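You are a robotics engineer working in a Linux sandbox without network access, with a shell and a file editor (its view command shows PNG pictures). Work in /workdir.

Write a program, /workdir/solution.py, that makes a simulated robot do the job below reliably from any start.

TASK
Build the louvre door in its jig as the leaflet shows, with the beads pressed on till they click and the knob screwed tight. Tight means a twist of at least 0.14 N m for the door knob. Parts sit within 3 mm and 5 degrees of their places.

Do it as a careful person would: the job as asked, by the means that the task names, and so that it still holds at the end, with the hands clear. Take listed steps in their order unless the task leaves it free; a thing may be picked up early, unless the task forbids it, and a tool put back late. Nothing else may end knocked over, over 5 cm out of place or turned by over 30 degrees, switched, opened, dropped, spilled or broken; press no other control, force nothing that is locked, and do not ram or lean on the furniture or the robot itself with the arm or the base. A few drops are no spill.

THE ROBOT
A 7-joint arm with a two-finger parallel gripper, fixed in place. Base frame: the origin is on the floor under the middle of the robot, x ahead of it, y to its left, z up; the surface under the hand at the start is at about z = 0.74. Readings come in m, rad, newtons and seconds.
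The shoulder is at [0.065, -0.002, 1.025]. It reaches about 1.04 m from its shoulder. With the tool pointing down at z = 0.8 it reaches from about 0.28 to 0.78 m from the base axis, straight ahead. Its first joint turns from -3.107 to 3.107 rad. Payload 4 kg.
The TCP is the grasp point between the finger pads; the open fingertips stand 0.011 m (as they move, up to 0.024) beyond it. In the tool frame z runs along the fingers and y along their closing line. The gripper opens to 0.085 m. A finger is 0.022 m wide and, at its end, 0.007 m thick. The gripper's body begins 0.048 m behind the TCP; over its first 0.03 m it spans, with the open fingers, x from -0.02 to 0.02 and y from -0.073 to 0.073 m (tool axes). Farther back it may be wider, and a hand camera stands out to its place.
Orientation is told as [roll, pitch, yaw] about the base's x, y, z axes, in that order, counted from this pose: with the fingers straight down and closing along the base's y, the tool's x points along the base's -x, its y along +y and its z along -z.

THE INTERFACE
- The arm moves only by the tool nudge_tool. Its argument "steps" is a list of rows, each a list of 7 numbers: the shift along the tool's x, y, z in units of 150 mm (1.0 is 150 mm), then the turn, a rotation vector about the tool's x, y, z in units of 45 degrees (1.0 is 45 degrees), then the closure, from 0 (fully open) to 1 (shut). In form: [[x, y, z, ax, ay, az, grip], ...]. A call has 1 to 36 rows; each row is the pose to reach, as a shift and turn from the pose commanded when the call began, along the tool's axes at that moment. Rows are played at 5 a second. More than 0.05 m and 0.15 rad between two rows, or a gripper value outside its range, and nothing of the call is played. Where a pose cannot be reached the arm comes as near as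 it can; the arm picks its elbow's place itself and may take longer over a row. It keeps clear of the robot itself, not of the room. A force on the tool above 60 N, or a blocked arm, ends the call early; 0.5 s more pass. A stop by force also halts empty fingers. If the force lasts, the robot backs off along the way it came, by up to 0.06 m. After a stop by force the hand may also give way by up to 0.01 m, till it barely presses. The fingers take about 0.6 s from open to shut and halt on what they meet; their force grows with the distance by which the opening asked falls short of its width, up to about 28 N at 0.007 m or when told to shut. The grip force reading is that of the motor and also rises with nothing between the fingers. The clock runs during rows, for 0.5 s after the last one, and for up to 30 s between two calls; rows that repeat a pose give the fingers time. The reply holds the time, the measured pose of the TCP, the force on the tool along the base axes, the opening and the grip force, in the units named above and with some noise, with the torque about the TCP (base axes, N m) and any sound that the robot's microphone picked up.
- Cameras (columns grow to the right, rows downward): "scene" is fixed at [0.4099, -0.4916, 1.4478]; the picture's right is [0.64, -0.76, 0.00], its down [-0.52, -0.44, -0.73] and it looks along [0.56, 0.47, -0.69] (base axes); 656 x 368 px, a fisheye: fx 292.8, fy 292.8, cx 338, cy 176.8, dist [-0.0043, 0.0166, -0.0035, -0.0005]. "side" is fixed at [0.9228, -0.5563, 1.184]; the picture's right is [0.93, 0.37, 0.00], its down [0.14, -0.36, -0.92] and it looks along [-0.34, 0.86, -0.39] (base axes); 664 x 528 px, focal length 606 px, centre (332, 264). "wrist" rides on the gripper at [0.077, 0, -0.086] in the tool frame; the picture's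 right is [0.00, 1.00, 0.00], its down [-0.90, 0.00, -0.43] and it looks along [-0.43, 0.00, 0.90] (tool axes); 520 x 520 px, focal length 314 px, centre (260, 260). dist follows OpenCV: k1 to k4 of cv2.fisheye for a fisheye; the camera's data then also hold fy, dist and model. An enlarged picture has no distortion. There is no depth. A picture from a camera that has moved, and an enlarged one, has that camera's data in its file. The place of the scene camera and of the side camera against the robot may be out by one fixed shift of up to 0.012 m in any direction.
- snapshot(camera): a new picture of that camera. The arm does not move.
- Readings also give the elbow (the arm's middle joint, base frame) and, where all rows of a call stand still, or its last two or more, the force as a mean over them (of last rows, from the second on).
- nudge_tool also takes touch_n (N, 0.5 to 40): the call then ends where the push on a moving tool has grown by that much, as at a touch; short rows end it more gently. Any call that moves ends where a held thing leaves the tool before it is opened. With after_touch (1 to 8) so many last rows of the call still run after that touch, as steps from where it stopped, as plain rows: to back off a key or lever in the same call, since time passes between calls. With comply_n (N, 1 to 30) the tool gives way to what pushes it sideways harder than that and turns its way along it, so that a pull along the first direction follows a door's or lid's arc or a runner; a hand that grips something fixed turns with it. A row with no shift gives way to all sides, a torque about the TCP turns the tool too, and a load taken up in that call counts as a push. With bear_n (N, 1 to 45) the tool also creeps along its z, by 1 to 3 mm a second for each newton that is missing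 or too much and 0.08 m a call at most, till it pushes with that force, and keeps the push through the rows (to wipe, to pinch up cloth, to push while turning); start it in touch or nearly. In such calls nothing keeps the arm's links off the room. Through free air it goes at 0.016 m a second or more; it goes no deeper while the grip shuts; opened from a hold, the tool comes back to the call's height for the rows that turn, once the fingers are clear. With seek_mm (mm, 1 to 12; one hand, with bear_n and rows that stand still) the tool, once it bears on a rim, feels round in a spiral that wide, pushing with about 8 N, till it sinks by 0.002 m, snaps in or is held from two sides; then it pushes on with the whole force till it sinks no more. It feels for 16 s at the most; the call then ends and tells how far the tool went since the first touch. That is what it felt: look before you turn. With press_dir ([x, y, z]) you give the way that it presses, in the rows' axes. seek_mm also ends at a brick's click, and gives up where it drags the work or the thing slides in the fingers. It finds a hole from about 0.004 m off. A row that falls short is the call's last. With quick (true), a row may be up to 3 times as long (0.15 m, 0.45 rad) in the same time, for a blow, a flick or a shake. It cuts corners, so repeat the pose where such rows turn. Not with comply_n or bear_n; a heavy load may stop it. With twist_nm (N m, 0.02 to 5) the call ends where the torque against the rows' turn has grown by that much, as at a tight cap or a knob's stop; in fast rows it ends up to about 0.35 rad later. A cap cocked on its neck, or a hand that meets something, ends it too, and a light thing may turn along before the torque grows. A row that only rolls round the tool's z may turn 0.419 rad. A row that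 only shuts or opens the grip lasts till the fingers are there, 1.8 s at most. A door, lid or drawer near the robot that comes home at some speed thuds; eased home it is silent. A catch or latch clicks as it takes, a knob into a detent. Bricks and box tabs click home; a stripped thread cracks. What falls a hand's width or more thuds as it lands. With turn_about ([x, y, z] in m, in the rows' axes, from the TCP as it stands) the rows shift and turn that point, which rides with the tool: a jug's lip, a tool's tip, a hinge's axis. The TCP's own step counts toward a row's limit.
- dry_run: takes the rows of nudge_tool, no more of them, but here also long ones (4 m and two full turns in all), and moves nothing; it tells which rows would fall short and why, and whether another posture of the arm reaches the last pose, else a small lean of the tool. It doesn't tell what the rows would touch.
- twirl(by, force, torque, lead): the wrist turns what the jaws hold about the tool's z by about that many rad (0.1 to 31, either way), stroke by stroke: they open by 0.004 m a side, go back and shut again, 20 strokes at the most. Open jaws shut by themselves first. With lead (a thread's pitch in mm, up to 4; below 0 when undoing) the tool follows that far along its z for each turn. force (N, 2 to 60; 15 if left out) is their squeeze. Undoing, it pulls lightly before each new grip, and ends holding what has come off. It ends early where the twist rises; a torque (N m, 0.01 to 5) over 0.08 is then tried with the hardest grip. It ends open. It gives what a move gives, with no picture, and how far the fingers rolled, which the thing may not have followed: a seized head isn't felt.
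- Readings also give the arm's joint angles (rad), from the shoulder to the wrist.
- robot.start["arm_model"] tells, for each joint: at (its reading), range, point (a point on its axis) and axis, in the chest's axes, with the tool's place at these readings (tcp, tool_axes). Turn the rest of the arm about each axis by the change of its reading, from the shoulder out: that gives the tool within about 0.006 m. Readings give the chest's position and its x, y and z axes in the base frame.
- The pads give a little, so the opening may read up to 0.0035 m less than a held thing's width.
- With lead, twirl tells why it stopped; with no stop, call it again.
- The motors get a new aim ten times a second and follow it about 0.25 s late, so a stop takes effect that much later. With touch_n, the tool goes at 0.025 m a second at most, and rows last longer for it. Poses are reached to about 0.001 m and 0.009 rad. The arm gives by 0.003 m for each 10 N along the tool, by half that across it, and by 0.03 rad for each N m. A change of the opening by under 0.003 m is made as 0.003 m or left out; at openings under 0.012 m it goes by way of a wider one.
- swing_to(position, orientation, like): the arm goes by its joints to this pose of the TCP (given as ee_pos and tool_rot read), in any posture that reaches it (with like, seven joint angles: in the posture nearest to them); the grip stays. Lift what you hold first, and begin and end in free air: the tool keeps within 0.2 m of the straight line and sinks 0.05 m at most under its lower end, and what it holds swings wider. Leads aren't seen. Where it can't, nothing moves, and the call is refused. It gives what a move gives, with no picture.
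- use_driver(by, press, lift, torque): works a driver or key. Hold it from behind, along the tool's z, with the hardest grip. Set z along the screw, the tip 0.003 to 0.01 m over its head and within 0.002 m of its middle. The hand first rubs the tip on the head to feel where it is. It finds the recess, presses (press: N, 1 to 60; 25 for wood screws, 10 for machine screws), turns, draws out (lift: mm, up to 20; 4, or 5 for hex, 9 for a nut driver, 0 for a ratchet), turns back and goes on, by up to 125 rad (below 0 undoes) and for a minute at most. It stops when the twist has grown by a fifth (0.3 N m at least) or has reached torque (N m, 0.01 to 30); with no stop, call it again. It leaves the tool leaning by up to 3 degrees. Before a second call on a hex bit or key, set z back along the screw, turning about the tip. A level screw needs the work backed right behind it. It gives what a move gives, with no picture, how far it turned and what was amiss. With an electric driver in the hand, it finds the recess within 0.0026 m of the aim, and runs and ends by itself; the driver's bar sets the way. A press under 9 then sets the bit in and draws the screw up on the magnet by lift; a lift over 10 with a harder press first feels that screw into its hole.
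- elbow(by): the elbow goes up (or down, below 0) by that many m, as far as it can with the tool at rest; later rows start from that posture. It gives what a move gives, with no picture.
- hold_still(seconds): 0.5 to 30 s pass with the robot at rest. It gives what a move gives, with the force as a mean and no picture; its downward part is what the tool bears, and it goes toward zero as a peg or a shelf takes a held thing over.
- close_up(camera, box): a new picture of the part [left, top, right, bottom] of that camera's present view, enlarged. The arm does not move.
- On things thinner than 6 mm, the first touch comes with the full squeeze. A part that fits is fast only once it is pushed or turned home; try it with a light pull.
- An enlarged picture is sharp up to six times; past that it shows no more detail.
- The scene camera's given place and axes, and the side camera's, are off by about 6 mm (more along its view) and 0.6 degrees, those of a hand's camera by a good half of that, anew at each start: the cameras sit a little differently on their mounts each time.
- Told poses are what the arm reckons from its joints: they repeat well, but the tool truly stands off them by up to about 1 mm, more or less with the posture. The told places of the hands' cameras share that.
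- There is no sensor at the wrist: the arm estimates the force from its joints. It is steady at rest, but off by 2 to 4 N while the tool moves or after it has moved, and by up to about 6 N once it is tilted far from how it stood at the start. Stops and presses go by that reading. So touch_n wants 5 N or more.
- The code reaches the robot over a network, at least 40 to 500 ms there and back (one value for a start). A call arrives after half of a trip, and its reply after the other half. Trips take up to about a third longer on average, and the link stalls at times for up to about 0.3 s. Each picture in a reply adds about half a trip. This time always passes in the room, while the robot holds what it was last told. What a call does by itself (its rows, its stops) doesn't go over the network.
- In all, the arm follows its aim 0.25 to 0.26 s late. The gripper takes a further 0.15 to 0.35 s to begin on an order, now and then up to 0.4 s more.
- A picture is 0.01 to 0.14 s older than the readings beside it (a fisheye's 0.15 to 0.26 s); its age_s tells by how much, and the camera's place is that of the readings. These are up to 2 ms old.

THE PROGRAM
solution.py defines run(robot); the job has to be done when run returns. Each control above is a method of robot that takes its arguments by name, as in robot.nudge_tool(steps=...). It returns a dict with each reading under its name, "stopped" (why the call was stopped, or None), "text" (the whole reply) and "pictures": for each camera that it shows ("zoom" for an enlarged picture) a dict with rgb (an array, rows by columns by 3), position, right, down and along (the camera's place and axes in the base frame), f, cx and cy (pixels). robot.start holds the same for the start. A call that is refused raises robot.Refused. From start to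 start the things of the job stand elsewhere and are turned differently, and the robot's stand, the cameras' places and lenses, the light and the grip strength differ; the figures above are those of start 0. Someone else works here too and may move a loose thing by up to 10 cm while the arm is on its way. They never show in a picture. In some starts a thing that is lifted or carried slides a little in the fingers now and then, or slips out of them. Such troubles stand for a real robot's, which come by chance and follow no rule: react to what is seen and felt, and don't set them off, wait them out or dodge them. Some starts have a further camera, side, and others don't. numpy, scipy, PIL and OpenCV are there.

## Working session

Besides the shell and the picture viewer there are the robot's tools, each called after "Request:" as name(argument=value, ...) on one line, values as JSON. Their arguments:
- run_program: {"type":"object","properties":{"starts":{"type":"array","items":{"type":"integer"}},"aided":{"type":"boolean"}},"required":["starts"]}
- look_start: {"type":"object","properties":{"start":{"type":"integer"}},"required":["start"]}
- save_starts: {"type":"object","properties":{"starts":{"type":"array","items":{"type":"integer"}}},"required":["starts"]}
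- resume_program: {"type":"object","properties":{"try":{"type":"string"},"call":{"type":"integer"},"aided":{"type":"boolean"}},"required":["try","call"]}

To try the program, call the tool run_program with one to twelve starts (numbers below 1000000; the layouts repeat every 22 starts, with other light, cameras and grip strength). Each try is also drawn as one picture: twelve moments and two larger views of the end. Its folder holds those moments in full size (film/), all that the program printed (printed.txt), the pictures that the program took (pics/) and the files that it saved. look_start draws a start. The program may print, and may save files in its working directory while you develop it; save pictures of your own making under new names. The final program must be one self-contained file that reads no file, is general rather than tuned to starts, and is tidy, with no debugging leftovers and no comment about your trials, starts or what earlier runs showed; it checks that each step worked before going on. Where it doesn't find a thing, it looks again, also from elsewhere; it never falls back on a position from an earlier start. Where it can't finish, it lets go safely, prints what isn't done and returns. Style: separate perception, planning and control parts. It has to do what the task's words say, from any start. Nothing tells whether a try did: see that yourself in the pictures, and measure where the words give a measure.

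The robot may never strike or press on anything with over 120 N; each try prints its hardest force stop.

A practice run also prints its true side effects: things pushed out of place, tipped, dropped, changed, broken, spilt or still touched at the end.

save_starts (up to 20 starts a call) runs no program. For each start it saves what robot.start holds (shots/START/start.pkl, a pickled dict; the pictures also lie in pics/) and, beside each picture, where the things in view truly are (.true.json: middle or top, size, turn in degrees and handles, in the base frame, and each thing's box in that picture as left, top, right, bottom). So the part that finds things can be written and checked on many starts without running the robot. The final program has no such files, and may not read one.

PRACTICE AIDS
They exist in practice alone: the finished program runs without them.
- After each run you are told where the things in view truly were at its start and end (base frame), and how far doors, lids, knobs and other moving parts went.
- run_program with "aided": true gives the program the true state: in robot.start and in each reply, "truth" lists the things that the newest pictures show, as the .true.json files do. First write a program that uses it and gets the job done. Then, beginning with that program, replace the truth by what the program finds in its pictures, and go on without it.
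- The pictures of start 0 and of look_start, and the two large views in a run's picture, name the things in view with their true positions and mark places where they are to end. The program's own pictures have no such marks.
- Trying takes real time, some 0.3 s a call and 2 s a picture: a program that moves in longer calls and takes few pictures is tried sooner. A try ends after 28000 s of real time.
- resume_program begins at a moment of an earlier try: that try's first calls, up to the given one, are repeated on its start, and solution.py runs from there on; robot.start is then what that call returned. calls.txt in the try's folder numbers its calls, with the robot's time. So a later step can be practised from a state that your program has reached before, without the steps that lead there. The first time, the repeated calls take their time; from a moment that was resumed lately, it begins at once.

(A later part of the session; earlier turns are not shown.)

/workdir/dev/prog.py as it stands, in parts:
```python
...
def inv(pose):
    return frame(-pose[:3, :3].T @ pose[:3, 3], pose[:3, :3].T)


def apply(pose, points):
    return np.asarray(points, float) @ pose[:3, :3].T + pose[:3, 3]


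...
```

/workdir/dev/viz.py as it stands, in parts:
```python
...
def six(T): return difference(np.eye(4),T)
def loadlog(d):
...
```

```bash
cd /workdir && cat dev/src/50_lookout.py dev/src/52_handler.py dev/src/54_builder.py
```

```text
# ======================================================================================
# The job: looking
# ======================================================================================

LYING = (6, 6, 0.03, 0.005, 0.005, 3)   # how far a first guess may be off, for a thing that lies flat
PATTERNS = {KNOB_STILE: STILE_PATTERN, PLAIN_STILE: STILE_PATTERN, RAIL: RAIL_PATTERN, BEAD: BEAD_PATTERN,
            KNOB: KNOB_PATTERN, RACK: RACK_PATTERN, BLOCK: BLOCK_PATTERN, REST: REST_PATTERN}


class Lookout:
    """Moves the camera about and keeps the world up to date."""

    def __init__(self, arm, world):
        self.arm, self.world = arm, world

    def look_from(self, pose):
        self.arm.travel(self.world, pose)
        return self.arm.look()

    def look_at(self, target, distance, yaw=None, **options):
        yaw = heading(target - SHOULDER) if yaw is None else yaw
        return self.look_from(self.world.viewpoint(target, distance, yaw, self.arm.gap, **options))

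    def survey(self, phase=0):
        """Pictures of the whole table, from an inner and an outer ring about the robot."""
        first, views, azimuths = np.clip(polar(self.arm.aim)[0] + phase, -90, 90), [], []
        for way in (np.arange(first, 125, 30), np.arange(first - 30, -125, -30)):
            for azimuth in way:
                views.append(self.look_from(from_polar([azimuth, 410, 1150, 0, -10, 0])))
                if shows_table(views[-1]):
                    azimuths.append(azimuth)
                elif azimuths:
                    break
        for azimuth in sorted(azimuths):
            views.append(self.look_from(from_polar([azimuth, 600, 1130, 0, -33, 0])))
        return views

    def find_the_kit(self):
        """Finds the table, the jig, the holders and the parts."""
        world, views = self.world, self.survey()
        self.arm.optics.table_colour = table_colour(views)
        world.table = table_outline(views)
        for pose in search(views, LEAFLET_PATTERN, 1, world.table):
            world.add(LEAFLET, pose)
        jig = search(views, JIG_PATTERN, 1, world.table, world.things)[0] @ shift(z=BOARD)
        if jig[:3, 1] @ (jig[:3, 3] - SHOULDER) < 0:
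            jig = jig @ turn(z=180)
        jig = self.gauge(jig)
        world.add(JIG, jig)
        world.add(FENCES, jig)
        for shape, count in ((RACK, 1), (PLAIN_STILE, 2), (RAIL, 2), (BEAD, 2), (BLOCK, 1), (REST, 1), (KNOB, 1)):
            for pose in search(views, PATTERNS[shape], count, world.table, world.things):
                world.add(shape, pose @ shift(z=12 if shape is BEAD else 0))
        for y in RACK_Y:
            world.add(SLAT, world.all(RACK)[0].pose @ shift(0, y, 15))
        for x, y in PEG_HOLES:
            world.add(PEG, world.all(BLOCK)[0].pose @ shift(x, y, 6))
        world.clutter = clutter(views, world.table, world.things)
        return jig

    def gauge(self, jig):
        """Calibrates the camera on the empty jig; returns the jig's exact pose."""
        yaw = heading(jig[:3, 1])
        views = [self.look_at(apply(jig, (x, y, 10)), distance, yaw + more, lean=lean, slant=slant)
                 for x, y, distance, more, lean, slant in ((0, 70, 330, 0, 22, 10), (-158, 100, 160, 90, 0, 10),
                                                           (0, 0, 330, 90, 0, 20), (0, 0, 400, 0, 0, 8),
                                                           (158, -100, 150, 0, 0, 10), (0, 0, 330, -90, 0, 20))]
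        jig, error = calibrate(views, jig)
        if error > 0.6:
            raise Setback('the jig cannot be made out')
        return jig

    def locate(self, thing):
        """Looks at a loose part or a holder from near by and corrects its pose."""
        world = self.world
        others = [other for other in world.things if other is not thing and not (thing.shape is BLOCK and other.shape is PEG)]
        size = max(thing.shape.high[0], 80)
        for distance, aside in ((2.4 * size, 0), (400, 0), (2.4 * size, 60), (400, -60)):
            yaw = heading(thing.position - SHOULDER) + aside
            views = [self.look_at(thing.position, distance, yaw, slant=12)]
            found = search(views, PATTERNS[thing.shape], 2, world.table, others, near=thing.position, radius=300)
            if found:
                pose = min(found, key=lambda pose: norm(pose[:3, 3] - thing.position))
                freedom = LYING
                if thing.shape is BEAD:
                    across = yaw + wrap(heading(pose[:3, 0]) + 90 - yaw, 180)
                    views = [self.look_at(pose[:3, 3], 240, across, slant=slant, tilt=tilt)
                             for slant, tilt in ((22, 0), (-4, -18))]
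                    freedom = (4, 4, 0.02, 0.05, 0.01, 2)
                fit = best_fit(views, ways_to_lie(thing.shape, pose), freedom, screens=world.all(LEAFLET))
                thing.pose = fit.pose
                if fit.support() > 0.55 and (not fit.shape.spots or fit.support(NOTCH, SPOT) > 0.6):
                    thing.shape = fit.shape
                    return
        raise Setback(f'the {thing.shape.name} is not to be seen')

    def locate_pegs(self):
        """Takes a close look at the peg block, and sets the pegs in its holes."""
        block = self.world.all(BLOCK)[0]
        self.locate(block)
        for peg in self.world.all(PEG):
            holes = [block.pose @ shift(x, y, 6) for x, y in PEG_HOLES]
            peg.pose = min(holes, key=lambda hole: norm(hole[:3, 3] - peg.position))
# ======================================================================================
# The job: taking, carrying and leaving parts
# ======================================================================================

IN_HAND = (3, 0.3, 2, 0.4, 3, 0.3)      # how far a part may sit off its planned place in the hand
EDGE_ON = (3, 0.3, 1, 0.1, 0.01, 0.3)   # the same for a slat, whose pitch the camera cannot see


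class Handler:
    """Takes parts up, brings them somewhere and lets go of them."""

    def __init__(self, arm, world, lookout):
        self.arm, self.world, self.lookout = arm, world, lookout
        self.taken = None

    @property
    def part_pose(self):
        return self.arm.pose @ self.arm.held.pose

    def tool_for(self, part_pose):
        return part_pose @ inv(self.arm.held.pose)

    def fetch(self, thing, goals):
        """Takes a part so that it can be set at one of these poses, and returns that one."""
        for _ in range(3):
            grip, goal = choose_grip(self.world, thing, goals) if upright(thing) else (None, None)
            if grip:
                self.take(thing, grip)
                return goal
            grip, _ = choose_grip(self.world, thing)
            if not grip or thing.shape in (SLAT, PEG):
                break
            spot = choose_spot(self.world, thing, grip)
            self.take(thing, grip)
            self.leave(spot)
            self.lookout.locate(thing)
        raise Setback(f'no way to take the {thing.shape.name}')

    def last_look(self, thing):
        """Checks from just over a part that it still lies as it did, and corrects its pose."""
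        views, freedom, above = [self.arm.look()], (3, 3, 0.2, 0.05, 0.05, 1.5), -np.inf
        if thing.shape in (PEG, KNOB):
            views.append(self.arm.close_up(views[0], apply(thing.pose, np.vstack(thing.shape.solids))))
            freedom = (2, 2, 0.05, 0.05, 0.05, 0.001)
        if thing.shape is PEG:
            freedom, above = (1, 1, 0.05, 1.5, 1.5, 0.001), 15
        fit = Fit(views, thing.shape, thing.pose, freedom, reach=3, screens=self.world.all(LEAFLET), above=above)
        if fit.support() < 0.45:
            raise Setback(f'the {thing.shape.name} is no longer where it was')
        thing.pose = fit.pose

    def take(self, thing, grip):
        arm, shape = self.arm, thing.shape
        arm.set_gap(grip.opening)
        arm.travel(self.world, thing.pose @ grip.pose @ shift(z=-BACK_OFF))
        self.last_look(thing)
        tool = thing.pose @ grip.pose
        if arm.touch(tool @ shift(z=20 - BACK_OFF), tool, force=9, step=5) or difference(tool, arm.pose)[2] < -2.5:
            arm.withdraw(tool @ shift(z=-BACK_OFF))
            raise Setback(f'something is in the way at the {shape.name}')
        arm.set_gap(0)
        if not -4 < arm.gap - grip.width < 3:
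            arm.set_gap(grip.opening)
            arm.withdraw(tool @ shift(z=-BACK_OFF))
            raise Setback(f'the fingers have missed the {shape.name}')
        self.world.things.remove(thing)
        self.taken = thing
        arm.held = Thing(shape, grip.grasp)
        arm.line(shift(z=HOLDS[shape].lift) @ arm.aim, 8)

    def hover(self, part_pose, *marks):
        """Brings the part to a pose and checks its place in the hand; returns pictures, with close-ups of the marks."""
        arm = self.arm
        arm.travel(self.world, self.tool_for(part_pose))
        views = [arm.look()]
        views += [arm.close_up(views[0], points) for points in marks]
        pivot = inv(arm.held.pose)[:3, 3] - (0, 0, 12)
        freedom = EDGE_ON if arm.held.shape is SLAT else IN_HAND
        fit = Fit(views, arm.held.shape, views[0].hand @ arm.held.pose, freedom, reach=3, pivot=pivot)
        arm.held.pose = inv(views[0].hand) @ fit.pose
        return views

    def let_go(self, play=12, rise=BACK_OFF):
        arm, thing = self.arm, self.taken
        thing.pose, arm.held = self.part_pose, None
        self.world.things.append(thing)
        arm.set_gap(arm.gap + play)
        arm.withdraw(arm.aim @ shift(z=-rise))
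        return thing

    def leave(self, spot):
        """Sets the part down."""
        self.arm.travel(self.world, self.tool_for(shift(z=25) @ spot))
        self.arm.touch(self.tool_for(shift(z=-35) @ spot), force=6)
        return self.let_go(18)

    def press(self, pose, over, force, beyond=25):
        """Presses with the shut fingertips along this tool pose's z, from `over` it; returns how far short they end."""
        arm, pose = self.arm, pose @ shift(z=-fingertip(0))
        arm.set_gap(0)
        arm.touch(pose @ shift(z=-over), pose @ shift(z=beyond), force=force)
        short = -difference(pose, arm.pose)[2]
        arm.withdraw(pose @ shift(z=-25))
        return short
# ======================================================================================
# The job: the leaflet's steps
# ======================================================================================

def both_ways(pose):
    return [pose, pose @ turn(z=180)]


class Builder:
    """Builds the door step by step."""

    def __init__(self, robot):
        self.arm, self.world = Arm(robot), World()
        self.lookout = Lookout(self.arm, self.world)
        self.handler = Handler(self.arm, self.world, self.lookout)
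        self.jig = None
        self.fitted = {}

    def loose(self, *shapes):
        return [thing for thing in self.world.all(*shapes) if thing not in self.fitted.values()]

    def lower(self, *part_poses, **options):
        """Moves the held part slowly through these poses; True where it has met something."""
        return self.arm.touch(*map(self.handler.tool_for, part_poses), **options)

    def height_over(self, goal):
        return difference(goal, self.handler.part_pose)[2]

    def stile(self):
        thing = min(self.loose(KNOB_STILE, PLAIN_STILE), key=lambda thing: norm(thing.position - self.jig[:3, 3]))
        self.lookout.locate(thing)
        side = -1 if thing.shape is KNOB_STILE else 1
        goal = self.handler.fetch(thing, [self.jig @ shift(y=side * STILE_Y)])
        self.handler.hover(goal @ shift(z=22))
        self.lower(goal @ shift(z=16), goal @ shift(z=5), goal @ shift(0, side * 1.0, 4.5), goal @ shift(0, side * 1.0, -7), force=12)
        if self.height_over(goal) > 1.8:
            raise Setback('the stile does not go down')
        self.fitted[thing.shape.name] = self.handler.let_go()
        self.confirm(thing)

    def end_first(self, entry, half, end, dip=3.2):
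        """Lets a bar into a gap that it only just fits: one end goes in and up to its wall, then the other."""
        tilt = turn(y=end * np.degrees(dip / half))
        return self.lower(entry @ shift(-end * 1.5, 0, 7) @ tilt, entry @ shift(-end * 1.5, 0, 0) @ tilt,
                          entry @ shift(end * 1.3, 0, 0) @ tilt, entry @ shift(end * 1.3, 0, -dip), force=14, step=1.5)

    def rail(self, side):
        thing = min(self.loose(RAIL), key=lambda thing: norm(thing.position - SHOULDER))
        self.lookout.locate(thing)
        goal = self.handler.fetch(thing, both_ways(self.jig @ shift(side * RAIL_X) @ turn(z=90)))
        self.handler.hover(goal @ shift(z=38))
        outward = shift(*self.jig[:3, 0] * side * 1.2)
        self.end_first(outward @ goal @ shift(z=15), 66, 1)
        self.lower(outward @ goal @ shift(z=9), goal @ shift(z=5), goal @ shift(z=-8), force=14)
        if self.height_over(goal) > 1.8:
            raise Setback('the rail does not go down')
        self.fitted['rail', side] = self.handler.let_go()
        self.confirm(thing)

    def sight(self, views, thing):
        """Corrects the pose of a part of the door by these pictures."""
        screens = [other for other in self.fitted.values() if other is not thing and other.shape is not SLAT]
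        if self.arm.held:
            screens.append(Thing(self.arm.held.shape, self.handler.part_pose))
        screens = [other for other in screens if other.position[2] + other.shape.high[2] > thing.position[2] + 35]
        fit = Fit(views, thing.shape, thing.pose, (1, 1, 0.02, 0.003, 0.003, 0.3), reach=2.5, screens=screens)
        thing.pose = fit.pose
        return fit

    def fingertips_at(self, point):
        return shift(*point) @ frame(axes=self.arm.aim[:3, :3])

    def peg(self, x, y):
        if len(self.loose(PEG)) == 4:
            self.lookout.locate_pegs()
        thing = min(self.loose(PEG), key=lambda thing: norm(thing.position - SHOULDER))
        rail = self.fitted['rail', x]
        place = self.jig @ shift(x * RAIL_X, y * STILE_Y)
        goal = self.handler.fetch(thing, [place @ turn(z=yaw) for yaw in ALL_ROUND])
        for dx, dy in ((0, 0), (0, 0), *ring(1.2, 6)):
            self.sight(self.handler.hover(goal @ shift(z=44), apply(goal, [(0, 0, 30), (0, 0, 55)])), rail)
            goal[:3, 3] = min(apply(rail.pose, [(-STILE_Y, 0, 0), (STILE_Y, 0, 0)]), key=lambda hole: norm(hole - place[:3, 3]))
            self.lower(goal @ shift(dx, dy, 38), goal @ shift(dx, dy, 3), force=12, step=2)
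            if self.height_over(goal) < 25:
                break
            self.arm.withdraw(self.handler.tool_for(goal @ shift(z=44)))
        else:
            raise Setback('the peg does not go in')
        thing = self.fitted['peg', x, y] = self.handler.let_go(rise=self.height_over(goal) + 20)
        thing.pose = goal
        if self.handler.press(self.fingertips_at(apply(goal, (0, 0, 42))), 25, 35) > 2:
            raise Setback('the peg does not go home')

    def slat(self, index):
        thing = min(self.loose(SLAT), key=lambda thing: norm(thing.position - self.jig[:3, 3]))
        slot = self.jig @ shift(SLOT_X[index], 0, 30) @ turn(y=45) @ turn(z=90)
        out = 14 if index < 8 else 26
        mouth = self.handler.fetch(thing, both_ways(slot @ shift(z=out - SLOT_DEPTH))) @ shift(z=SLOT_DEPTH - out)
        camera_side = np.sign(inv(self.arm.held.pose)[0, 0])
        self.handler.hover(mouth @ shift(-16 * camera_side, 0, 22))
        self.end_first(mouth @ shift(z=0.5), 73.5, 1, dip=5)
        self.lower(mouth @ shift(z=out - SLOT_DEPTH), force=10)
        thing = self.fitted['slat', index] = self.handler.let_go(6)
        thing.pose = mouth @ shift(z=-SLOT_DEPTH)
        self.confirm(thing)
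        if self.push_slat(thing) > 2.5:
            raise Setback('the slat does not go home')

    def push_slat(self, thing):
        """Pushes a slat down its slots with the shut fingers; returns by how much it still stands out."""
        arm, top = self.arm, thing.pose @ shift(z=30)
        axes = frame(axes=Rotation.from_rotvec(-25 * self.jig[:3, 1], degrees=True).as_matrix() @ arm.aim[:3, :3])
        far, near, home = (shift(*apply(top, (0, 0, back)) + (0, 0, 1)) @ axes @ shift(z=-fingertip(0)) for back in (45, 28, 0.5))
        arm.set_gap(0)
        arm.line(far)
        arm.touch(near, home, force=10, step=5)
        short = (arm.pose[:3, 3] - home[:3, 3]) @ top[:3, 2]
        arm.withdraw(far)
        return short

    def confirm(self, thing):
        Fit([self.arm.look()], thing.shape, thing.pose, (1, 1, 0.3, 0.1, 0.1, 0.3), reach=2.5)

    def bead(self, name):
        stile, thing = self.fitted[name], min(self.loose(BEAD), key=lambda thing: norm(thing.position - SHOULDER))
        side = 1 if stile.shape is KNOB_STILE else -1
        self.lookout.locate(thing)
        seat = shift(0, side * PIN_Y, 30)
        goal = self.handler.fetch(thing, both_ways(stile.pose @ seat))
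        seat = inv(stile.pose) @ goal
        self.sight(self.handler.hover(shift(*-24 * side * stile.pose[:3, 1]) @ goal @ shift(z=32)), stile)
        goal = stile.pose @ seat
        self.arm.line(self.handler.tool_for(goal @ shift(z=30)))
        self.arm.heard = ''
        self.lower(goal @ shift(z=12), goal @ shift(z=-8), force=10, step=1.5)
        if self.height_over(goal) > 4:
            self.arm.play([self.arm.aim], bear_n=12, seek_mm=3)
        thing = self.fitted['bead', name] = self.handler.let_go()
        thing.pose = goal
        self.confirm(thing)
        self.arm.set_gap(0)
        for x, force in ((0, 30), (0, 45), (-PIN_X, 45), (PIN_X, 45)):
            if 'snap' in self.arm.heard:
                return
            tool = self.fingertips_at(apply(goal, (x, 0, 8))) @ shift(z=-fingertip(0))
            self.arm.line(tool @ shift(z=-25))
            self.arm.touch(tool @ shift(z=-10), tool @ shift(z=6))
            self.arm.bear(force)
            self.arm.withdraw(tool @ shift(z=-25))
        if 'snap' not in self.arm.heard:
            raise Setback('the bead has not clicked')

    def knob(self):
        stile, thing = self.fitted['knob stile'], self.loose(KNOB)[0]
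        self.lookout.locate(thing)
        goal = self.handler.fetch(thing, [stile.pose @ shift(0, STUD_Y, 30) @ turn(z=yaw) for yaw in ALL_ROUND])
        self.handler.hover(goal @ shift(z=35), apply(goal, [(0, 0, 0), (0, 0, 60)]))
        self.lower(goal @ shift(z=20), goal @ shift(z=-5), force=7, step=2)
        for _ in range(3):
            self.arm.call('twirl', by=31, force=25, torque=0.2, lead=1)
            if self.arm.reply['stopped']:
                break
        self.arm.aim = self.arm.pose
        self.handler.let_go(25)
```

```bash
cd /workdir && ls dev/tails && cat dev/build.py dev/tails/log.py dev/tails/trace.py dev/tails/t1.py dev/tr.sh dev/sub.py dev/viz.py tmp/sf.py; nproc; free -g
```

```text
cal0.py
log.py
small.py
survey0.py
t1.py
trace.py
x1.py
import sys,glob,pickle,base64,zlib
src=''.join(open(f).read().rstrip('\n')+'\n\n\n' for f in sorted(glob.glob('/workdir/dev/src/*.py')))
src=src.rstrip('\n')+'\n'
open('/workdir/dev/prog.py','w').write(src)
for t in sys.argv[1:]:
    if t.startswith('resume:'):
        _,run,step=t.split(':'); C=pickle.load(open(f'/workdir/runs/{run}/ckpt.pkl','rb'))
        c=[c for c in C if c['step']==int(step)][0]; print('resume at call',c['calls'])
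        src+=f"\nimport base64,zlib\nRESUME=pickle.loads(zlib.decompress(base64.b64decode({base64.b64encode(zlib.compress(pickle.dumps(c)))!r})))\n"
    else: src+='\n\n'+open(f'/workdir/dev/tails/{t}.py').read()
open('/workdir/solution.py','w').write(src)
compile(src,'solution.py','exec'); print('built',len(src.splitlines()),'lines')
import pickle, time
np.set_printoptions(precision=2, suppress=True, linewidth=170)
LOG = []
_init = View.__init__
def _view_init(self, picture, gap, optics):
    _init(self, picture, gap, optics)
    self.index = len(LOG)
    LOG.append(dict({k: v for k, v in picture.items() if k != 'rgb'}, gap=gap / 1000, png=cv2.imencode('.png', self.rgb)[1]))
View.__init__ = _view_init
def six(T): return difference(np.eye(4), T)
def dump(extra=None): pickle.dump((LOG, extra), open('log.pkl', 'wb'))
def _wrap(cls, name, after):
    f = getattr(cls, name)
    def g(self, *a, **k):
        r = f(self, *a, **k); after(self, r, *a, **k); return r
    setattr(cls, name, g)
TR = []
KNOWN = ('clock', 'ee_pos', 'tool_rot', 'force', 'moment', 'finger_gap', 'gripper_force', 'joint angles', 'elbow', 'chest position', 'chest axes', 'mean force', 'stopped')
CALLS = [0]
class Counting:
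    def __init__(s, r): s.r = r; s.start = r.start; s.Refused = r.Refused
    def __getattr__(s, n):
        f = getattr(s.r, n)
        def g(**k):
            CALLS[0] += 1; r = f(**k)
            if n not in ('snapshot', 'close_up'):
                o = {a: b for a, b in k.items() if a != 'steps'}
                tr(f"  #{CALLS[0]} {n[:5]} n={len(k.get('steps', []))} {o or ''} F={np.round(r.get('mean force', r['force']), 1)} gap={r['finger_gap']*1000:.1f} {(r['stopped'] or '').replace('the force on the tool changed by as much as was asked; the commanded pose now lies on the row', 'TOUCH').replace('s line, as far along as the tool got', '')} {' / '.join(l for l in r['text'].splitlines() if l.split(':')[0] not in KNOWN and not l.startswith(('joints allow', 'stopped')))[:260]}")
            return r
        return g
def tr(s): TR.append(s)
B = [None]
def rel(T): return difference(B[0].jig, T) if B[0] is not None and B[0].jig is not None else six(T)
def _played(self, r, poses, *a, **k):
    TR[-1] += f" | err={difference(poses[-1], self.pose).round(1)}" + (f" part={apply(inv(B[0].jig), (self.pose @ self.held.pose)[:3, 3]).round(1)}" if self.held else '')
_wrap(Arm, 'play', _played)
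_wrap(Arm, 'look', lambda s, r: tr(f"  view {r.index} q={np.round(s.reply['joint angles'], 1)}"))
FITS = []
def _fitted(s, r, views, shape, guess, *a, **k):
    FITS.append((len(TR), [v.index for v in views], shape.name, guess, s.pose, [(t.shape.name, t.pose) for t in k.get('screens', ())]))
    if shape is not JIG: tr(f"  fit{len(FITS)-1} {shape.name} v{[v.index for v in views]} d={difference(guess, s.pose)} sup={s.support():.2f}/{s.support(NOTCH, SPOT):.2f} n={s.weights.sum():.0f}")
_wrap(Fit, '__init__', _fitted)
def save(extra=None):
    b = B[0]; open('trace.txt', 'w').write('\n'.join(TR) + '\n')
    dump(dict(colour=b.arm.optics.table_colour, mount=b.arm.optics.mount_error, J=b.jig, fits=FITS, things=[(t.shape.name, t.pose) for t in b.world.things]))
RESUME = None
CKPT = []
def checkpoint(step):
    b = B[0]; a = b.arm; T = b.world.things
    CKPT.append(pickle.loads(pickle.dumps(dict(step=step, calls=CALLS[0], things=[(t.shape.name, t.pose) for t in T], fitted={k: T.index(t) for k, t in b.fitted.items() if t in T},
        arm=(a.aim, a.bias, a.closure), optics=vars(a.optics), jig=b.jig, table=b.world.table, clutter=b.world.clutter))))
    pickle.dump(CKPT, open('ckpt.pkl', 'wb'))
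def restore(c):
    b = B[0]; a = b.arm; S = {s.name: s for s in globals().values() if isinstance(s, Shape)}
    for n, p in c['things']: b.world.add(S[n], p)
    b.fitted = {k: b.world.things[i] for k, i in c['fitted'].items()}
    a.aim, a.bias, a.closure = c['arm']; vars(a.optics).update(c['optics']); b.jig, b.world.table, b.world.clutter = c['jig'], c['table'], c['clutter']; CALLS[0] = c['calls']
    return c['step']
def run(robot):
    b = B[0] = Builder(Counting(robot)); first = 0
    try:
        if RESUME: first = restore(RESUME)
        else: b.jig = b.lookout.find_the_kit()
        steps = [(b.stile,), (b.stile,), (b.rail, -1), (b.rail, 1), (b.peg, -1, -1), (b.peg, -1, 1), (b.peg, 1, -1), (b.peg, 1, 1)] + [(b.slat, k) for k in range(9)] + [(b.bead, 'plain stile'), (b.bead, 'knob stile'), (b.knob,)]
        for k, (f, *a) in list(enumerate(steps))[first:]:
            checkpoint(k)
            for _ in range(3):
                try:
                    tr(f'== {k} {f.__name__} {a}'); f(*a); break
                except Dropped as e:
                    tr(f'!! {e}'); print(k, e); P = b.handler.part_pose; b.arm.held = None; b.arm.look()
                    b.arm.line(shift(z=30) @ b.arm.aim); b.lookout.look_at(np.r_[P[:2, 3], 760], 300); break
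                except Setback as e:
                    tr(f'!! {e}'); print(k, e)
                    if b.arm.held: raise
        b.lookout.look_at(b.jig[:3, 3], 300)
        for y in (-88, 88):
            b.lookout.look_at(apply(b.jig, (0, y, 40)), 170)
            r = robot.close_up(camera='wrist', box=[200, 110, 320, 230])
            for t in r.get('truth', ()):
                if 'bead' in str(t) or 'door knob' in str(t): tr(f'TRUTH {t}')
    except Exception as e:
        import traceback; tr(traceback.format_exc()); print('END', repr(e))
    save()
#!/bin/bash
# usage: tr.sh run pattern-from [lines] [width]
sed -n "/$2/,\$p" /workdir/runs/$1/trace.txt | grep -v '^  view' | sed -E 's/ +/ /g; s/\[ /[/g; s/ \]/]/g; s/-0\. /0 /g; s/([0-9])\. /\1 /g; s/([0-9])\.\]/\1]/g; s/nudge //; s/stopped in row/row/; s/\{.touch_n.: ([0-9]+)\}/T\1/' | cut -c1-${4:-230} | head -${3:-60}
def sub(p,a,b):
    p='/workdir/dev/src/'+p; s=open(p).read(); assert s.count(a)==1,(p,s.count(a),a); open(p,'w').write(s.replace(a,b))
def between(p,a,b,new):
    p='/workdir/dev/src/'+p; s=open(p).read(); i=s.index(a); j=s.index(b,i) if b else len(s); open(p,'w').write(s[:i]+new+s[j:])
import sys,pickle,time; sys.path.insert(0,'/workdir/dev')
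from prog import *
np.set_printoptions(precision=2,suppress=True,linewidth=200)
def draw(fit,k=2,idx=None):
    out=[]
    for e in fit.edges:
        im=cv2.resize(e.view.rgb[...,::-1],None,fx=k,fy=k,interpolation=cv2.INTER_CUBIC)
        im[cv2.resize(e.covered,None,fx=k,fy=k,interpolation=cv2.INTER_NEAREST)>0,0]=90
        px=e.view.project(apply(fit.pose,e.points)); ag=e.agreement(fit.pose)
        for p,a in zip(px,ag): cv2.circle(im,tuple((((p+.5)*k-.5)*16).astype(int)),14,(255,255,0) if a>.5 else (0,0,255),-1,cv2.LINE_AA,4)
        out.append(im)
    return out
def tile(ims,cols,W=None,name='tmp/a.png'):
    W=W or ims[0].shape[0]; ims=[cv2.resize(i,(W,W),interpolation=cv2.INTER_AREA) for i in ims]
    while len(ims)%cols: ims.append(0*ims[0])
    cv2.imwrite('/workdir/'+name,np.vstack([np.hstack(ims[k:k+cols]) for k in range(0,len(ims),cols)]))
def six(T): return difference(np.eye(4),T)
def loadlog(d):
    L,extra=pickle.load(open(f'/workdir/runs/{d}/log.pkl','rb')); o=Optics()
    class Lazy:
        def __len__(s): return len(L)
        def __getitem__(s,k):
            if isinstance(k,slice): return [s[i] for i in range(len(L))[k]]
            p=L[k]; return View(dict(p,rgb=cv2.imdecode(p['png'],1)),p['gap']*1000,o)
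    V=Lazy(); V.optics=o; V.raw=L
    if isinstance(extra,dict) and 'colour' in extra: o.table_colour=extra['colour']; o.mount_error=extra['mount']
    else: o.table_colour=table_colour(V[:12])
    return V,extra
import prog as _p
SHAPES={s.name:s for s in vars(_p).values() if isinstance(s,Shape)}
def overlay(v,shape,pose,k=2,screens=()):
    """model edges at a pose, coloured by agreement"""
    e=Edges(v,shape,pose,v.covered(screens)).measure(.5)
    class F: edges=[e]
    F.pose=pose
    return draw(F,k)[0]
def showfits(d,ids,cols=3,W=620,crop=None):
    V,X=loadlog(d); ims=[]
    for i in ids:
        _,vs,name,guess,pose,scr=X['fits'][i]
        for j in vs:
            im=overlay(V[j],SHAPES[name],pose,2,[Thing(SHAPES[n],p) for n,p in scr])
            if crop: x,y,s=crop; im=im[2*y:2*(y+s),2*x:2*(x+s)].copy()
            cv2.putText(im,f'fit{i} v{j} {name}',(5,25),0,.8,(0,255,255),2); ims.append(im)
    tile(ims,cols,W)
def showviews(d,ids,cols=3,W=520):
    V,X=loadlog(d); ims=[]
    for j in ids:
        im=V[j].rgb[...,::-1].copy(); cv2.putText(im,f'v{j}',(5,20),0,.6,(0,255,255),2); ims.append(im)
    tile(ims,cols,W)
def world_of(X):
    w=World()
    for n,p in X['things']: w.add(SHAPES[n],p)
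    return w
import sys; sys.path.insert(0,'dev')
from viz import *
ims=[]
for a in sys.argv[2:]:
    d,k=a.split(':'); V,X=loadlog(d)
    if k[0]=='v': im=cv2.resize(V[int(k[1:])].rgb[...,::-1],None,fx=2,fy=2); L=[im]
    else:
        _,vs,name,guess,pose,scr=X['fits'][int(k)]; L=[overlay(V[j],SHAPES[name],pose,2,[Thing(SHAPES[n],p) for n,p in scr]) for j in vs]
    for im in L: cv2.putText(im,a[4:],(5,35),0,1.2,(0,255,255),2); ims.append(im)
c=int(sys.argv[1]); tile(ims,c,min(600,1700//c))
2
               total        used        free      shared  buff/cache   available
Mem:               3           0           3           0           0           3
Swap:              0           0           0
```

View /workdir/start0/pics/000_scene.png

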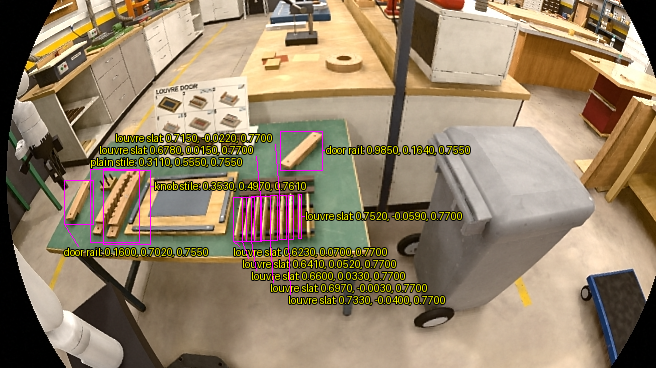

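```bash
cd /workdir && ls runs/022_start14 && dev/tr.sh 022_start14 '== 8 slat' 62 200
```

```text
calls.txt
ckpt.pkl
film
film.png
log.pkl
pics
printed.txt
solution.py
trace.txt
== 8 slat [0]
 #199 n=4 F=[1.2 -0.7 2.8] gap=12.7 | err=[0 0.2 0.5 0 0 0.1]
 #200 n=9 F=[1 0.3 0.5] gap=12.7 | err=[0.2 0.3 0.3 0 0.1 -0.4]
 fit57 slat v[55] d=[-1.23 0.5 0.12 0 0 0.64] sup=0.87/0.00 n=82
 #202 n=12 T9 F=[1.1 -1.5 1.8] gap=12.7 | err=[0 -0.1 0.6 -0.1 0.1 -0.1]
 #203 n=4 F=[1.1 -1.4 1.8] gap=6.0 | err=[0.1 -0.1 0.7 -0.1 0.1 -0.1]
 #204 n=7 F=[1.1 -0.6 -0.5] gap=6.0 | err=[0.7 0.4 0 -0.1 0.1 -0.1] part=[241.6 -94.1 43.4]
 #205 n=14 F=[1.5 0.4 2.9] gap=6.0 | err=[-0.1 -0.7 0.1 -0.2 -0.2 0.1] part=[-78.7 -16.2 45.9]
 fit58 slat v[56] d=[0.28 -0.16 1.14 0 0 -0.11] sup=0.88/0.00 n=53
 #207 n=28 T14 F=[-0.2 0.4 2.7] gap=6.0 | err=[-0.7 -0.3 -0.2 0.3 -0.1 0.1] part=[-97.2 0.5 27.4]
 #208 n=7 T10 F=[1.8 -0.1 1.6] gap=6.0 | err=[0.1 -0.2 -0.2 0.2 -0.1 0.1] part=[-107.8 0 16.5]
 #209 n=4 F=[1.8 0.2 1.9] gap=12.0 | err=[0.1 -0.2 -0.2 0.2 -0.1 0.1]
 #210 n=7 F=[1.2 1.2 2.2] gap=12.0 | err=[0.1 0 -0.3 0.2 -0.1 0.1]
 fit59 slat v[57] d=[-0.35 -0.41 0.17 0 0 -0.1] sup=0.87/0.00 n=78
 #212 n=4 F=[1.3 1.3 2.1] gap=0.0 | err=[0.1 0 -0.2 0.2 -0.1 0.1]
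 #213 n=6 F=[0.4 -1.3 2.9] gap=0.0 | err=[-0.8 -0.7 -0.3 0.1 -0.1 0.1]
 #214 n=11 T10 F=[2.5 -0.8 1.3] gap=0.0 | err=[-0.7 -0.9 -0.5 0.2 -0.1 0.1]
 #215 n=6 F=[1.5 -0.6 1.4] gap=0.0 | err=[-0.5 -0.2 -0.4 0.2 0 0]
== 9 slat [1]
 #216 n=4 F=[1.5 -0.6 1.2] gap=12.7 | err=[-0.5 -0.2 -0.1 0.1 -0.1 0.1]
 #217 n=13 F=[-0.7 1.9 2.4] gap=12.7 | err=[0.4 0 0.6 0 -0.1 -0.1]
 fit60 slat v[58] d=[-2.13 0.46 0.05 0 0 0.51] sup=0.95/0.00 n=82
 #219 n=11 T9 F=[0.2 0.3 2.5] gap=12.7 | err=[0.5 0.1 0.2 -0.1 -0.1 0.3]
 #220 n=4 F=[0.2 0 3.2] gap=6.0 | err=[0.5 0.1 -0.1 -0.1 -0.1 -0.2]
 #221 n=7 F=[-1.2 -1 1.2] gap=6.0 | err=[0.6 0 -0.2 -0.1 -0.1 -0.2] part=[267.2 -95.6 43.5]
 #222 n=14 F=[3 -0.1 2.5] gap=6.0 | err=[0.1 -0.4 -0.4 0 -0.1 0.1] part=[-52.3 -16 46.2]
 fit61 slat v[59] d=[0.75 -0.1 2.08 0 0 -0.07] sup=0.93/0.00 n=53
 #224 n=28 T14 F=[-0.9 0.5 1.1] gap=6.0 | err=[-0.4 -0.5 -0.4 0.2 -0.2 0.1] part=[-71.2 0.7 27.5]
 #225 n=7 T10 F=[1.6 0.2 2.1] gap=6.0 | err=[0.4 -0.4 -0.6 0.2 -0.1 0] part=[-81.6 0.3 16.9]
 #226 n=4 F=[1.6 0.3 2.3] gap=12.0 | err=[0.4 -0.4 -0.6 0.2 0 0.1]
 #227 n=7 F=[1.5 -0.7 -0] gap=12.0 | err=[-0.1 -0.7 -0.9 0.2 0 -0]
 #228 n=3 F=[1 -0.7 0.5] gap=12.0 | err=[0.2 0.5 0.2 -0.3 0.1 -0]
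 fit62 slat v[60] d=[-0.08 -0.57 0.08 0 -0.01 -0.16] sup=0.91/0.00 n=78
 #230 n=4 F=[1 -0.8 0.7] gap=0.0 | err=[0.3 0.4 0.1 -0.2 0 -0]
 #231 n=6 F=[0.2 -0.9 1.6] gap=0.0 | err=[0.1 -0.3 -0.3 0.1 0.2 0.1]
 #232 n=11 T10 F=[2.1 -1 1.4] gap=0.0 | err=[-0.4 0.1 0.8 0.2 0.2 0]
 #233 n=6 F=[0.1 -1.1 1.1] gap=0.0 | err=[0.6 0 0.6 0.2 0.2 0]
== 10 slat [2]
 #234 n=4 F=[0.4 -1.2 0.9] gap=12.7 | err=[-0.2 -0.1 0.8 0.1 0.2 0]
 #235 n=13 F=[-0.6 0.6 1.8] gap=12.7 | err=[0.5 -0.1 -0.2 0 -0.3 0]
 fit63 slat v[61] d=[-0.73 0.23 0.14 0 0 0.52] sup=0.95/0.00 n=82
 #237 n=11 T9 F=[0.7 -0.1 1.8] gap=12.7 | err=[0.3 -0.3 0.1 0.1 0.1 0.2]
 #238 n=4 F=[0.7 -0.1 1.8] gap=6.0 | err=[0.3 -0.2 -0.1 0.1 0.1 0.2]
 #239 n=6 F=[-0.6 -0.8 -0.2] gap=6.0 | err=[0.3 0 -0.4 0.1 0.1 0.2] part=[293.3 -94.5 43.8]
 #240 n=14 F=[-0.1 0.4 0.3] gap=6.0 | err=[-0.6 -0.3 0.4 -0.1 -0.1 -0] part=[-26.6 -16.7 45.4]
 fit64 slat v[62] d=[-0.75 -0.11 1.63 0.01 0 -0.06] sup=0.95/0.00 n=53
 #242 n=28 T14 F=[-1.3 0.7 0.6] gap=6.0 | err=[-0.2 0.2 0.2 0.2 -0.2 -0.1] part=[-45 0.9 26.6]
 #243 n=7 T10 F=[0.3 0.5 1.8] gap=6.0 | err=[-0.3 0.5 0.8 0.2 -0.2 0] part=[-55.9 -0.4 15.3]
 #244 n=4 F=[-0.2 0.3 2] gap=12.0 | err=[-0.3 0.4 0.7 -0.1 -0.1 0.1]
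 #245 n=7 F=[0.8 1.3 2] gap=12.0 | err=[0 -0.2 0 -0.1 -0.1 0.1]
 fit65 slat v[63] d=[-0.44 -0.44 0.12 0 -0.01 -0.24] sup=0.91/0.00 n=78
 #247 n=4 F=[0.7 1.4 1.8] gap=0.0 | err=[-0.1 -0.1 0.2 -0.1 -0.1 0.1]
 #248 n=6 F=[0.1 -0.1 0.5] gap=0.0 | err=[0.2 0.1 -0.2 0 0 0.1]
 #249 n=11 T10 F=[-0.2 0.1 0.6] gap=0.0 | err=[-0.4 0 0.9 0 -0.2 -0]
 #250 n=6 F=[0.6 0.1 1.2] gap=0.0 | err=[-0.7 0 0.5 0 0 0.1]
== 11 slat [3]
 #251 n=4 F=[0.7 0.3 1.1] gap=12.7 | err=[-0.5 0 0.6 0 0 0]
 #252 n=13 F=[-0.4 -0.2 0.8] gap=12.7 | err=[0.7 0.2 0.5 0 0 -0.1]
 fit66 slat v[64] d=[-1.26 0.24 0.06 0 0 0.53] sup=0.95/0.00 n=82
 #254 n=11 T9 F=[-0.2 -0.2 2.1] gap=12.7 | err=[0.4 0.4 -0.3 0.1 0 -0.1]
 #255 n=4 F=[-0.3 -0.2 2.2] gap=6.0 | err=[0.4 0.4 -0.3 0 0 -0.1]
 #256 n=6 F=[0.3 -0.3 0.6] gap=6.0 | err=[0.2 0.7 -0.2 0 0 -0.1] part=[320 -95.5 43.6]
```

```bash
cd /workdir && cat runs/022_start14/printed.txt; grep -n '!!' runs/022_start14/trace.txt; grep -n -B14 -A8 '!!' runs/022_start14/trace.txt | cut -c1-200 | head -60; cat > tmp/q1.py <<'E'
import sys; sys.path.insert(0,'dev')
from viz import *
V,X=loadlog('022_start14')
for i,f in enumerate(X['fits']):
    if f[2]=='slat':
        v=V[f[1][0]]
        print(i,f[1],'gap',round(V.raw[f[1][0]]['gap']*1000,1),'part in hand frame',apply(inv(v.hand),f[4][:3,3]), 'guess',apply(inv(v.hand),f[3][:3,3]), 'top', apply(inv(v.hand)@f[4],(0,0,25)), six(v.hand)[3:])
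E
python3 tmp/q1.py
```

```text
2 the rail is no longer where it was
12 the fingers have missed the slat
121:!! the rail is no longer where it was
346:!! the fingers have missed the slat
107-  #80 nudge n=4  F=[-0.8 -2.   2.5] gap=42.8   | err=[-0.1  0.   0.  -0.  -0.1  0.3]
108-  #81 nudge n=7  F=[-0.4 -1.7  0.4] gap=42.8   | err=[-0.6 -0.  -0.6 -0.1 -0.2  0.2] part=[257.4 301.8  33.3]
109-  #82 nudge n=27  F=[ 3.2 -0.2  0.7] gap=42.8  
110-  #83 nudge n=8  F=[ 0.5 -2.2  0.5] gap=42.8   | err=[ 0.5  0.1  0.1 -0.   0.1  0.1] part=[-474.8  -18.9   13.4]
111-  #84 nudge n=22 {'touch_n': 6} F=[-0.1 -0.2  1.9] gap=42.8 stopped in row 12: TOUCH'  | err=[ 12.6  -6.  -31.7  -0.    0.2   0.1] part=[-475.7  -19.   -11.9]
112-  #85 nudge n=4  F=[0.3 0.2 2.3] gap=60.8   | err=[ 0.6 -0.1  0.3 -0.   0.2  0.1]
113-  #86 nudge n=7  F=[ 1.  -0.6  1.9] gap=60.8   | err=[ 0.8 -0.2  0.2 -0.   0.2  0.1]
114-  #87 nudge n=8  F=[-0.4 -0.4  0.8] gap=60.8   | err=[ 0.3  0.   0.4 -0.   0.3  0.1]
115-  view 28 q=[ 0.5  0.8 -0.7  1.2  0.5  1.3 -0.3]
116-  fit30 rail v[28] d=[ 0.68  0.02  0.    0.   -0.    0.55] sup=0.99/0.89 n=199
117-  #89 nudge n=4  F=[-0.3 -0.2  0.6] gap=60.8   | err=[ 0.3  0.1  0.2 -0.   0.2  0.1]
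118-  #90 nudge n=7  F=[ 1.2 -1.3  0.6] gap=60.8   | err=[ 0.1  0.2  0.1  0.   0.2 -0. ]
119-  view 29 q=[ 0.5  1.  -0.7  1.2  0.6  1.1 -0.4]
120-  fit31 rail v[29] d=[-0.93  0.13  0.   -0.    0.   -0.05] sup=0.00/0.00 n=251
121:!! the rail is no longer where it was
122-== 2 rail [-1]
123-  #92 nudge n=7  F=[ 1.3 -0.6  1. ] gap=60.8   | err=[ 0.4 -0.4  0.4  0.1  0.2  0.1]
124-  view 30 q=[ 0.5  0.8 -0.7  1.2  0.5  1.3 -0.4]
125-  fit32 rail v[30] d=[-2.77  1.2  -0.   -0.    0.   -0.73] sup=0.98/0.83 n=147
126-  #94 nudge n=4  F=[ 1.2 -0.5  0.9] gap=60.8   | err=[ 0.3 -0.3  0.4  0.   0.   0.1]
127-  #95 nudge n=7  F=[0.4 0.4 1. ] gap=60.8   | err=[ 0.4  0.3  0.4 -0.2 -0.2  0. ]
128-  view 31 q=[ 0.6  1.  -0.6  1.2  0.6  1.1 -0.5]
129-  fit33 rail v[31] d=[ 0.16 -0.19 -0.31  0.   -0.05 -0.  ] sup=0.98/0.89 n=251
--
332-  fit68 slat v[66] d=[-0.04 -0.4   0.05  0.   -0.01  0.09] sup=0.84/0.00 n=78
333-  #264 nudge n=4  F=[1.8 0.2 0.5] gap=0.0   | err=[ 0.1 -0.4  0.2 -0.  -0.  -0. ]
334-  #265 nudge n=6  F=[0.5 0.4 2.4] gap=0.0   | err=[-0.1  0.  -0.7  0.1  0.1 -0.1]
335-  #266 nudge n=11 {'touch_n': 10} F=[1.2 0.7 1.8] gap=0.0   | err=[-0.3  0.2 -0.1  0.2 -0.  -0.1]
336-  #267 nudge n=6  F=[ 1.1 -0.3  1.1] gap=0.0   | err=[-0.3 -0.2 -0.1  0.2  0.1 -0.1]
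337-== 12 slat [4]
338-  #268 nudge n=4  F=[ 1.1 -0.2  0.9] gap=12.7   | err=[-0.2 -0.2 -0.2  0.1  0.1 -0.1]
339-  #269 nudge n=13  F=[-0.1 -0.6  1.4] gap=12.7   | err=[ 0.   0.1 -0.8  0.1 -0.1 -0.2]
340-  view 67 q=[-1.1  0.7 -0.4  1.5  0.3  1.   0.6]
341-  fit69 slat v[67] d=[-0.23  0.38  0.13  0.    0.    0.51] sup=0.95/0.00 n=82
342-  #271 nudge n=11 {'touch_n': 9} F=[-1.2 -0.1  1.6] gap=12.7   | err=[ 0.3 -0.1 -0.5  0.2  0.2 -0. ]
343-  #272 nudge n=4  F=[-0.3  0.1  5.9] gap=0.0   | err=[ 1.2  1.1 -4.3 -0.3 -0.  -0. ]
344-  #273 nudge n=4  F=[-0.9 -0.1  1. ] gap=12.7   | err=[ 1.   0.9 -4.4 -0.3 -0.  -0. ]
345-  #274 nudge n=7  F=[-1.3  0.2 -0.7] gap=12.7   | err=[-0.2  0.  -0.9 -0.3 -0.  -0. ]
346:!! the fingers have missed the slat
347-== 12 slat [4]
348-  #275 nudge n=4  F=[-1.3  0.1 -0.8] gap=12.7   | err=[-0.2 -0.1 -0.6 -0.3 -0.  -0. ]
349-  #276 nudge n=5  F=[-1.4  0.1 -0.8] gap=12.7   | err=[-0.2 -0.1 -0.8 -0.3 -0.  -0. ]
350-  view 68 q=[-1.1  0.7 -0.4  1.5  0.4  1.   0.6]
351-  fit70 slat v[68] d=[ 0.07  2.1   0.04  0.    0.   -1.56] sup=0.47/0.00 n=80
352-  #278 nudge n=12 {'touch_n': 9} F=[-1.5 -0.3  2.1] gap=12.7   | err=[ 0.3  0.1 -0.1  0.3 -0.  -0.1]
353-  #279 nudge n=4  F=[-1.  -1.7  3.3] gap=6.4   | err=[ 0.4  0.5 -0.8 -0.1 -0.  -0.7]
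354-  #280 nudge n=6  F=[-0.1  0.5  2.2] gap=6.0   | err=[ 0.5 -0.   0.1  0.2 -0.   0. ] part=[343.  -94.4  43.4]
57 [55] gap 12.7 part in hand frame [-1.98 -0.83 94.44] guess [-0.75 -0.32 94.56] top [-1.94 -0.8  69.44] [179.92  -0.5    0.16]
58 [56] gap 6.0 part in hand frame [ 0.28  0.16 44.01] guess [ 0.   -0.   45.15] top [ 0.28  0.16 19.01] [-135.1     0.13    0.18]
59 [57] gap 12.0 part in hand frame [ -0.28   1.09 107.87] guess [  0.06   0.68 108.04] top [-0.33  1.01 82.87] [-134.81    0.      0.05]
60 [58] gap 12.7 part in hand frame [-2.04 -3.19 93.7 ] guess [ 0.09 -2.73 93.74] top [-2.08 -3.17 68.7 ] [179.94  -0.75  -0.17]
61 [59] gap 6.0 part in hand frame [ 0.75  0.1  43.06] guess [ 0.    0.   45.15] top [ 0.75  0.1  18.06] [-134.93    0.25    0.08]
62 [60] gap 12.0 part in hand frame [  0.26  -0.75 106.85] guess [  0.34  -1.32 106.93] top [ 0.26 -0.6  81.85] [-135.33    0.05   -0.12]
63 [61] gap 12.7 part in hand frame [-0.16 -2.44 94.54] guess [ 0.57 -2.22 94.68] top [-0.31 -2.43 69.54] [179.97  -1.12  -0.56]
64 [62] gap 6.0 part in hand frame [-0.75  0.11 43.51] guess [ 0.    0.   45.15] top [-0.75  0.11 18.51] [-135.14    0.08   -0.08]
65 [63] gap 12.0 part in hand frame [ -0.98   0.22 107.55] guess [ -0.54  -0.22 107.67] top [-1.01  0.27 82.55] [-135.13    0.06   -0.01]
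66 [64] gap 12.7 part in hand frame [-1.98 -2.82 93.49] guess [-0.72 -2.58 93.55] top [-2.   -2.81 68.49] [179.96  -0.87  -0.06]
67 [65] gap 6.0 part in hand frame [ 0.65 -0.13 44.81] guess [ 0.    0.   45.15] top [ 0.65 -0.13 19.81] [-135.06   -0.18   -0.23]
68 [66] gap 12.0 part in hand frame [  0.82   0.35 108.77] guess [  0.85  -0.05 108.82] top [ 0.76  0.38 83.77] [-135.08    0.24    0.16]
69 [67] gap 12.7 part in hand frame [ 0.14 -2.49 94.58] guess [ 0.37 -2.11 94.7 ] top [ 0.04 -2.52 69.58] [-179.93    0.91    0.35]
70 [68] gap 12.7 part in hand frame [-0.04 -2.78 96.08] guess [-0.11 -0.68 96.12] top [-0.05 -2.66 71.08] [179.72  -0.11  -0.06]
71 [69] gap 6.0 part in hand frame [ 0.28  0.07 43.59] guess [ 0.    0.   45.15] top [ 0.28  0.07 18.59] [-134.81    0.18   -0.18]
72 [70] gap 12.0 part in hand frame [  0.66   0.39 107.44] guess [  0.63   0.03 107.55] top [ 0.63  0.43 82.44] [-135.08    0.02    0.  ]
73 [71] gap 12.7 part in hand frame [-0.69 -3.2  94.21] guess [-0.63 -2.78 94.26] top [-0.68 -3.29 69.21] [-179.85    0.63   -0.06]
74 [72] gap 6.0 part in hand frame [-0.38 -0.11 44.43] guess [-0.    0.   45.15] top [-0.38 -0.1  19.43] [-135.11   -0.02   -0.13]
75 [73] gap 12.0 part in hand frame [  0.4    0.85 108.56] guess [  0.49   0.71 108.64] top [ 0.38  0.84 83.56] [-134.97    0.05   -0.02]
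76 [74] gap 12.7 part in hand frame [-0.34 -3.08 94.02] guess [ 0.05 -2.87 94.15] top [-0.39 -3.02 69.02] [179.88  -0.84  -0.18]
77 [75] gap 6.0 part in hand frame [ 0.9   0.13 42.97] guess [ 0.    0.   45.15] top [ 0.9   0.13 17.97] [-134.85    0.1    -0.19]
78 [76] gap 12.0 part in hand frame [ -0.12   0.71 106.8 ] guess [ -0.24   0.31 106.93] top [-0.09  0.65 81.8 ] [-134.88    0.24   -0.1 ]
79 [77] gap 12.7 part in hand frame [-0.28 -3.52 93.76] guess [-0.99 -3.02 93.82] top [-0.15 -3.52 68.76] [180.    -0.46   0.45]
80 [78] gap 6.0 part in hand frame [-0.43  0.11 43.1 ] guess [-0.   -0.   45.15] top [-0.43  0.11 18.1 ] [-135.03    0.34   -0.11]
81 [79] gap 12.0 part in hand frame [ -1.11  -0.32 106.89] guess [ -0.94  -0.63 107.01] top [-1.18 -0.3  81.89] [-135.08   -0.17    0.04]
82 [80] gap 14.8 part in hand frame [-0.14 -3.51 93.78] guess [-0.25 -3.12 93.92] top [-0.12 -3.45 68.78] [179.87  -0.67   0.08]
83 [81] gap 6.0 part in hand frame [ 0.27  0.11 42.82] guess [ 0.    0.   45.15] top [ 0.27  0.12 17.82] [-135.05    0.26   -0.08]
84 [82] gap 12.0 part in hand frame [  0.78   0.54 119.08] guess [  0.64   0.23 119.05] top [ 0.85  0.49 94.08] [-134.9    -0.05   -0.33]
```

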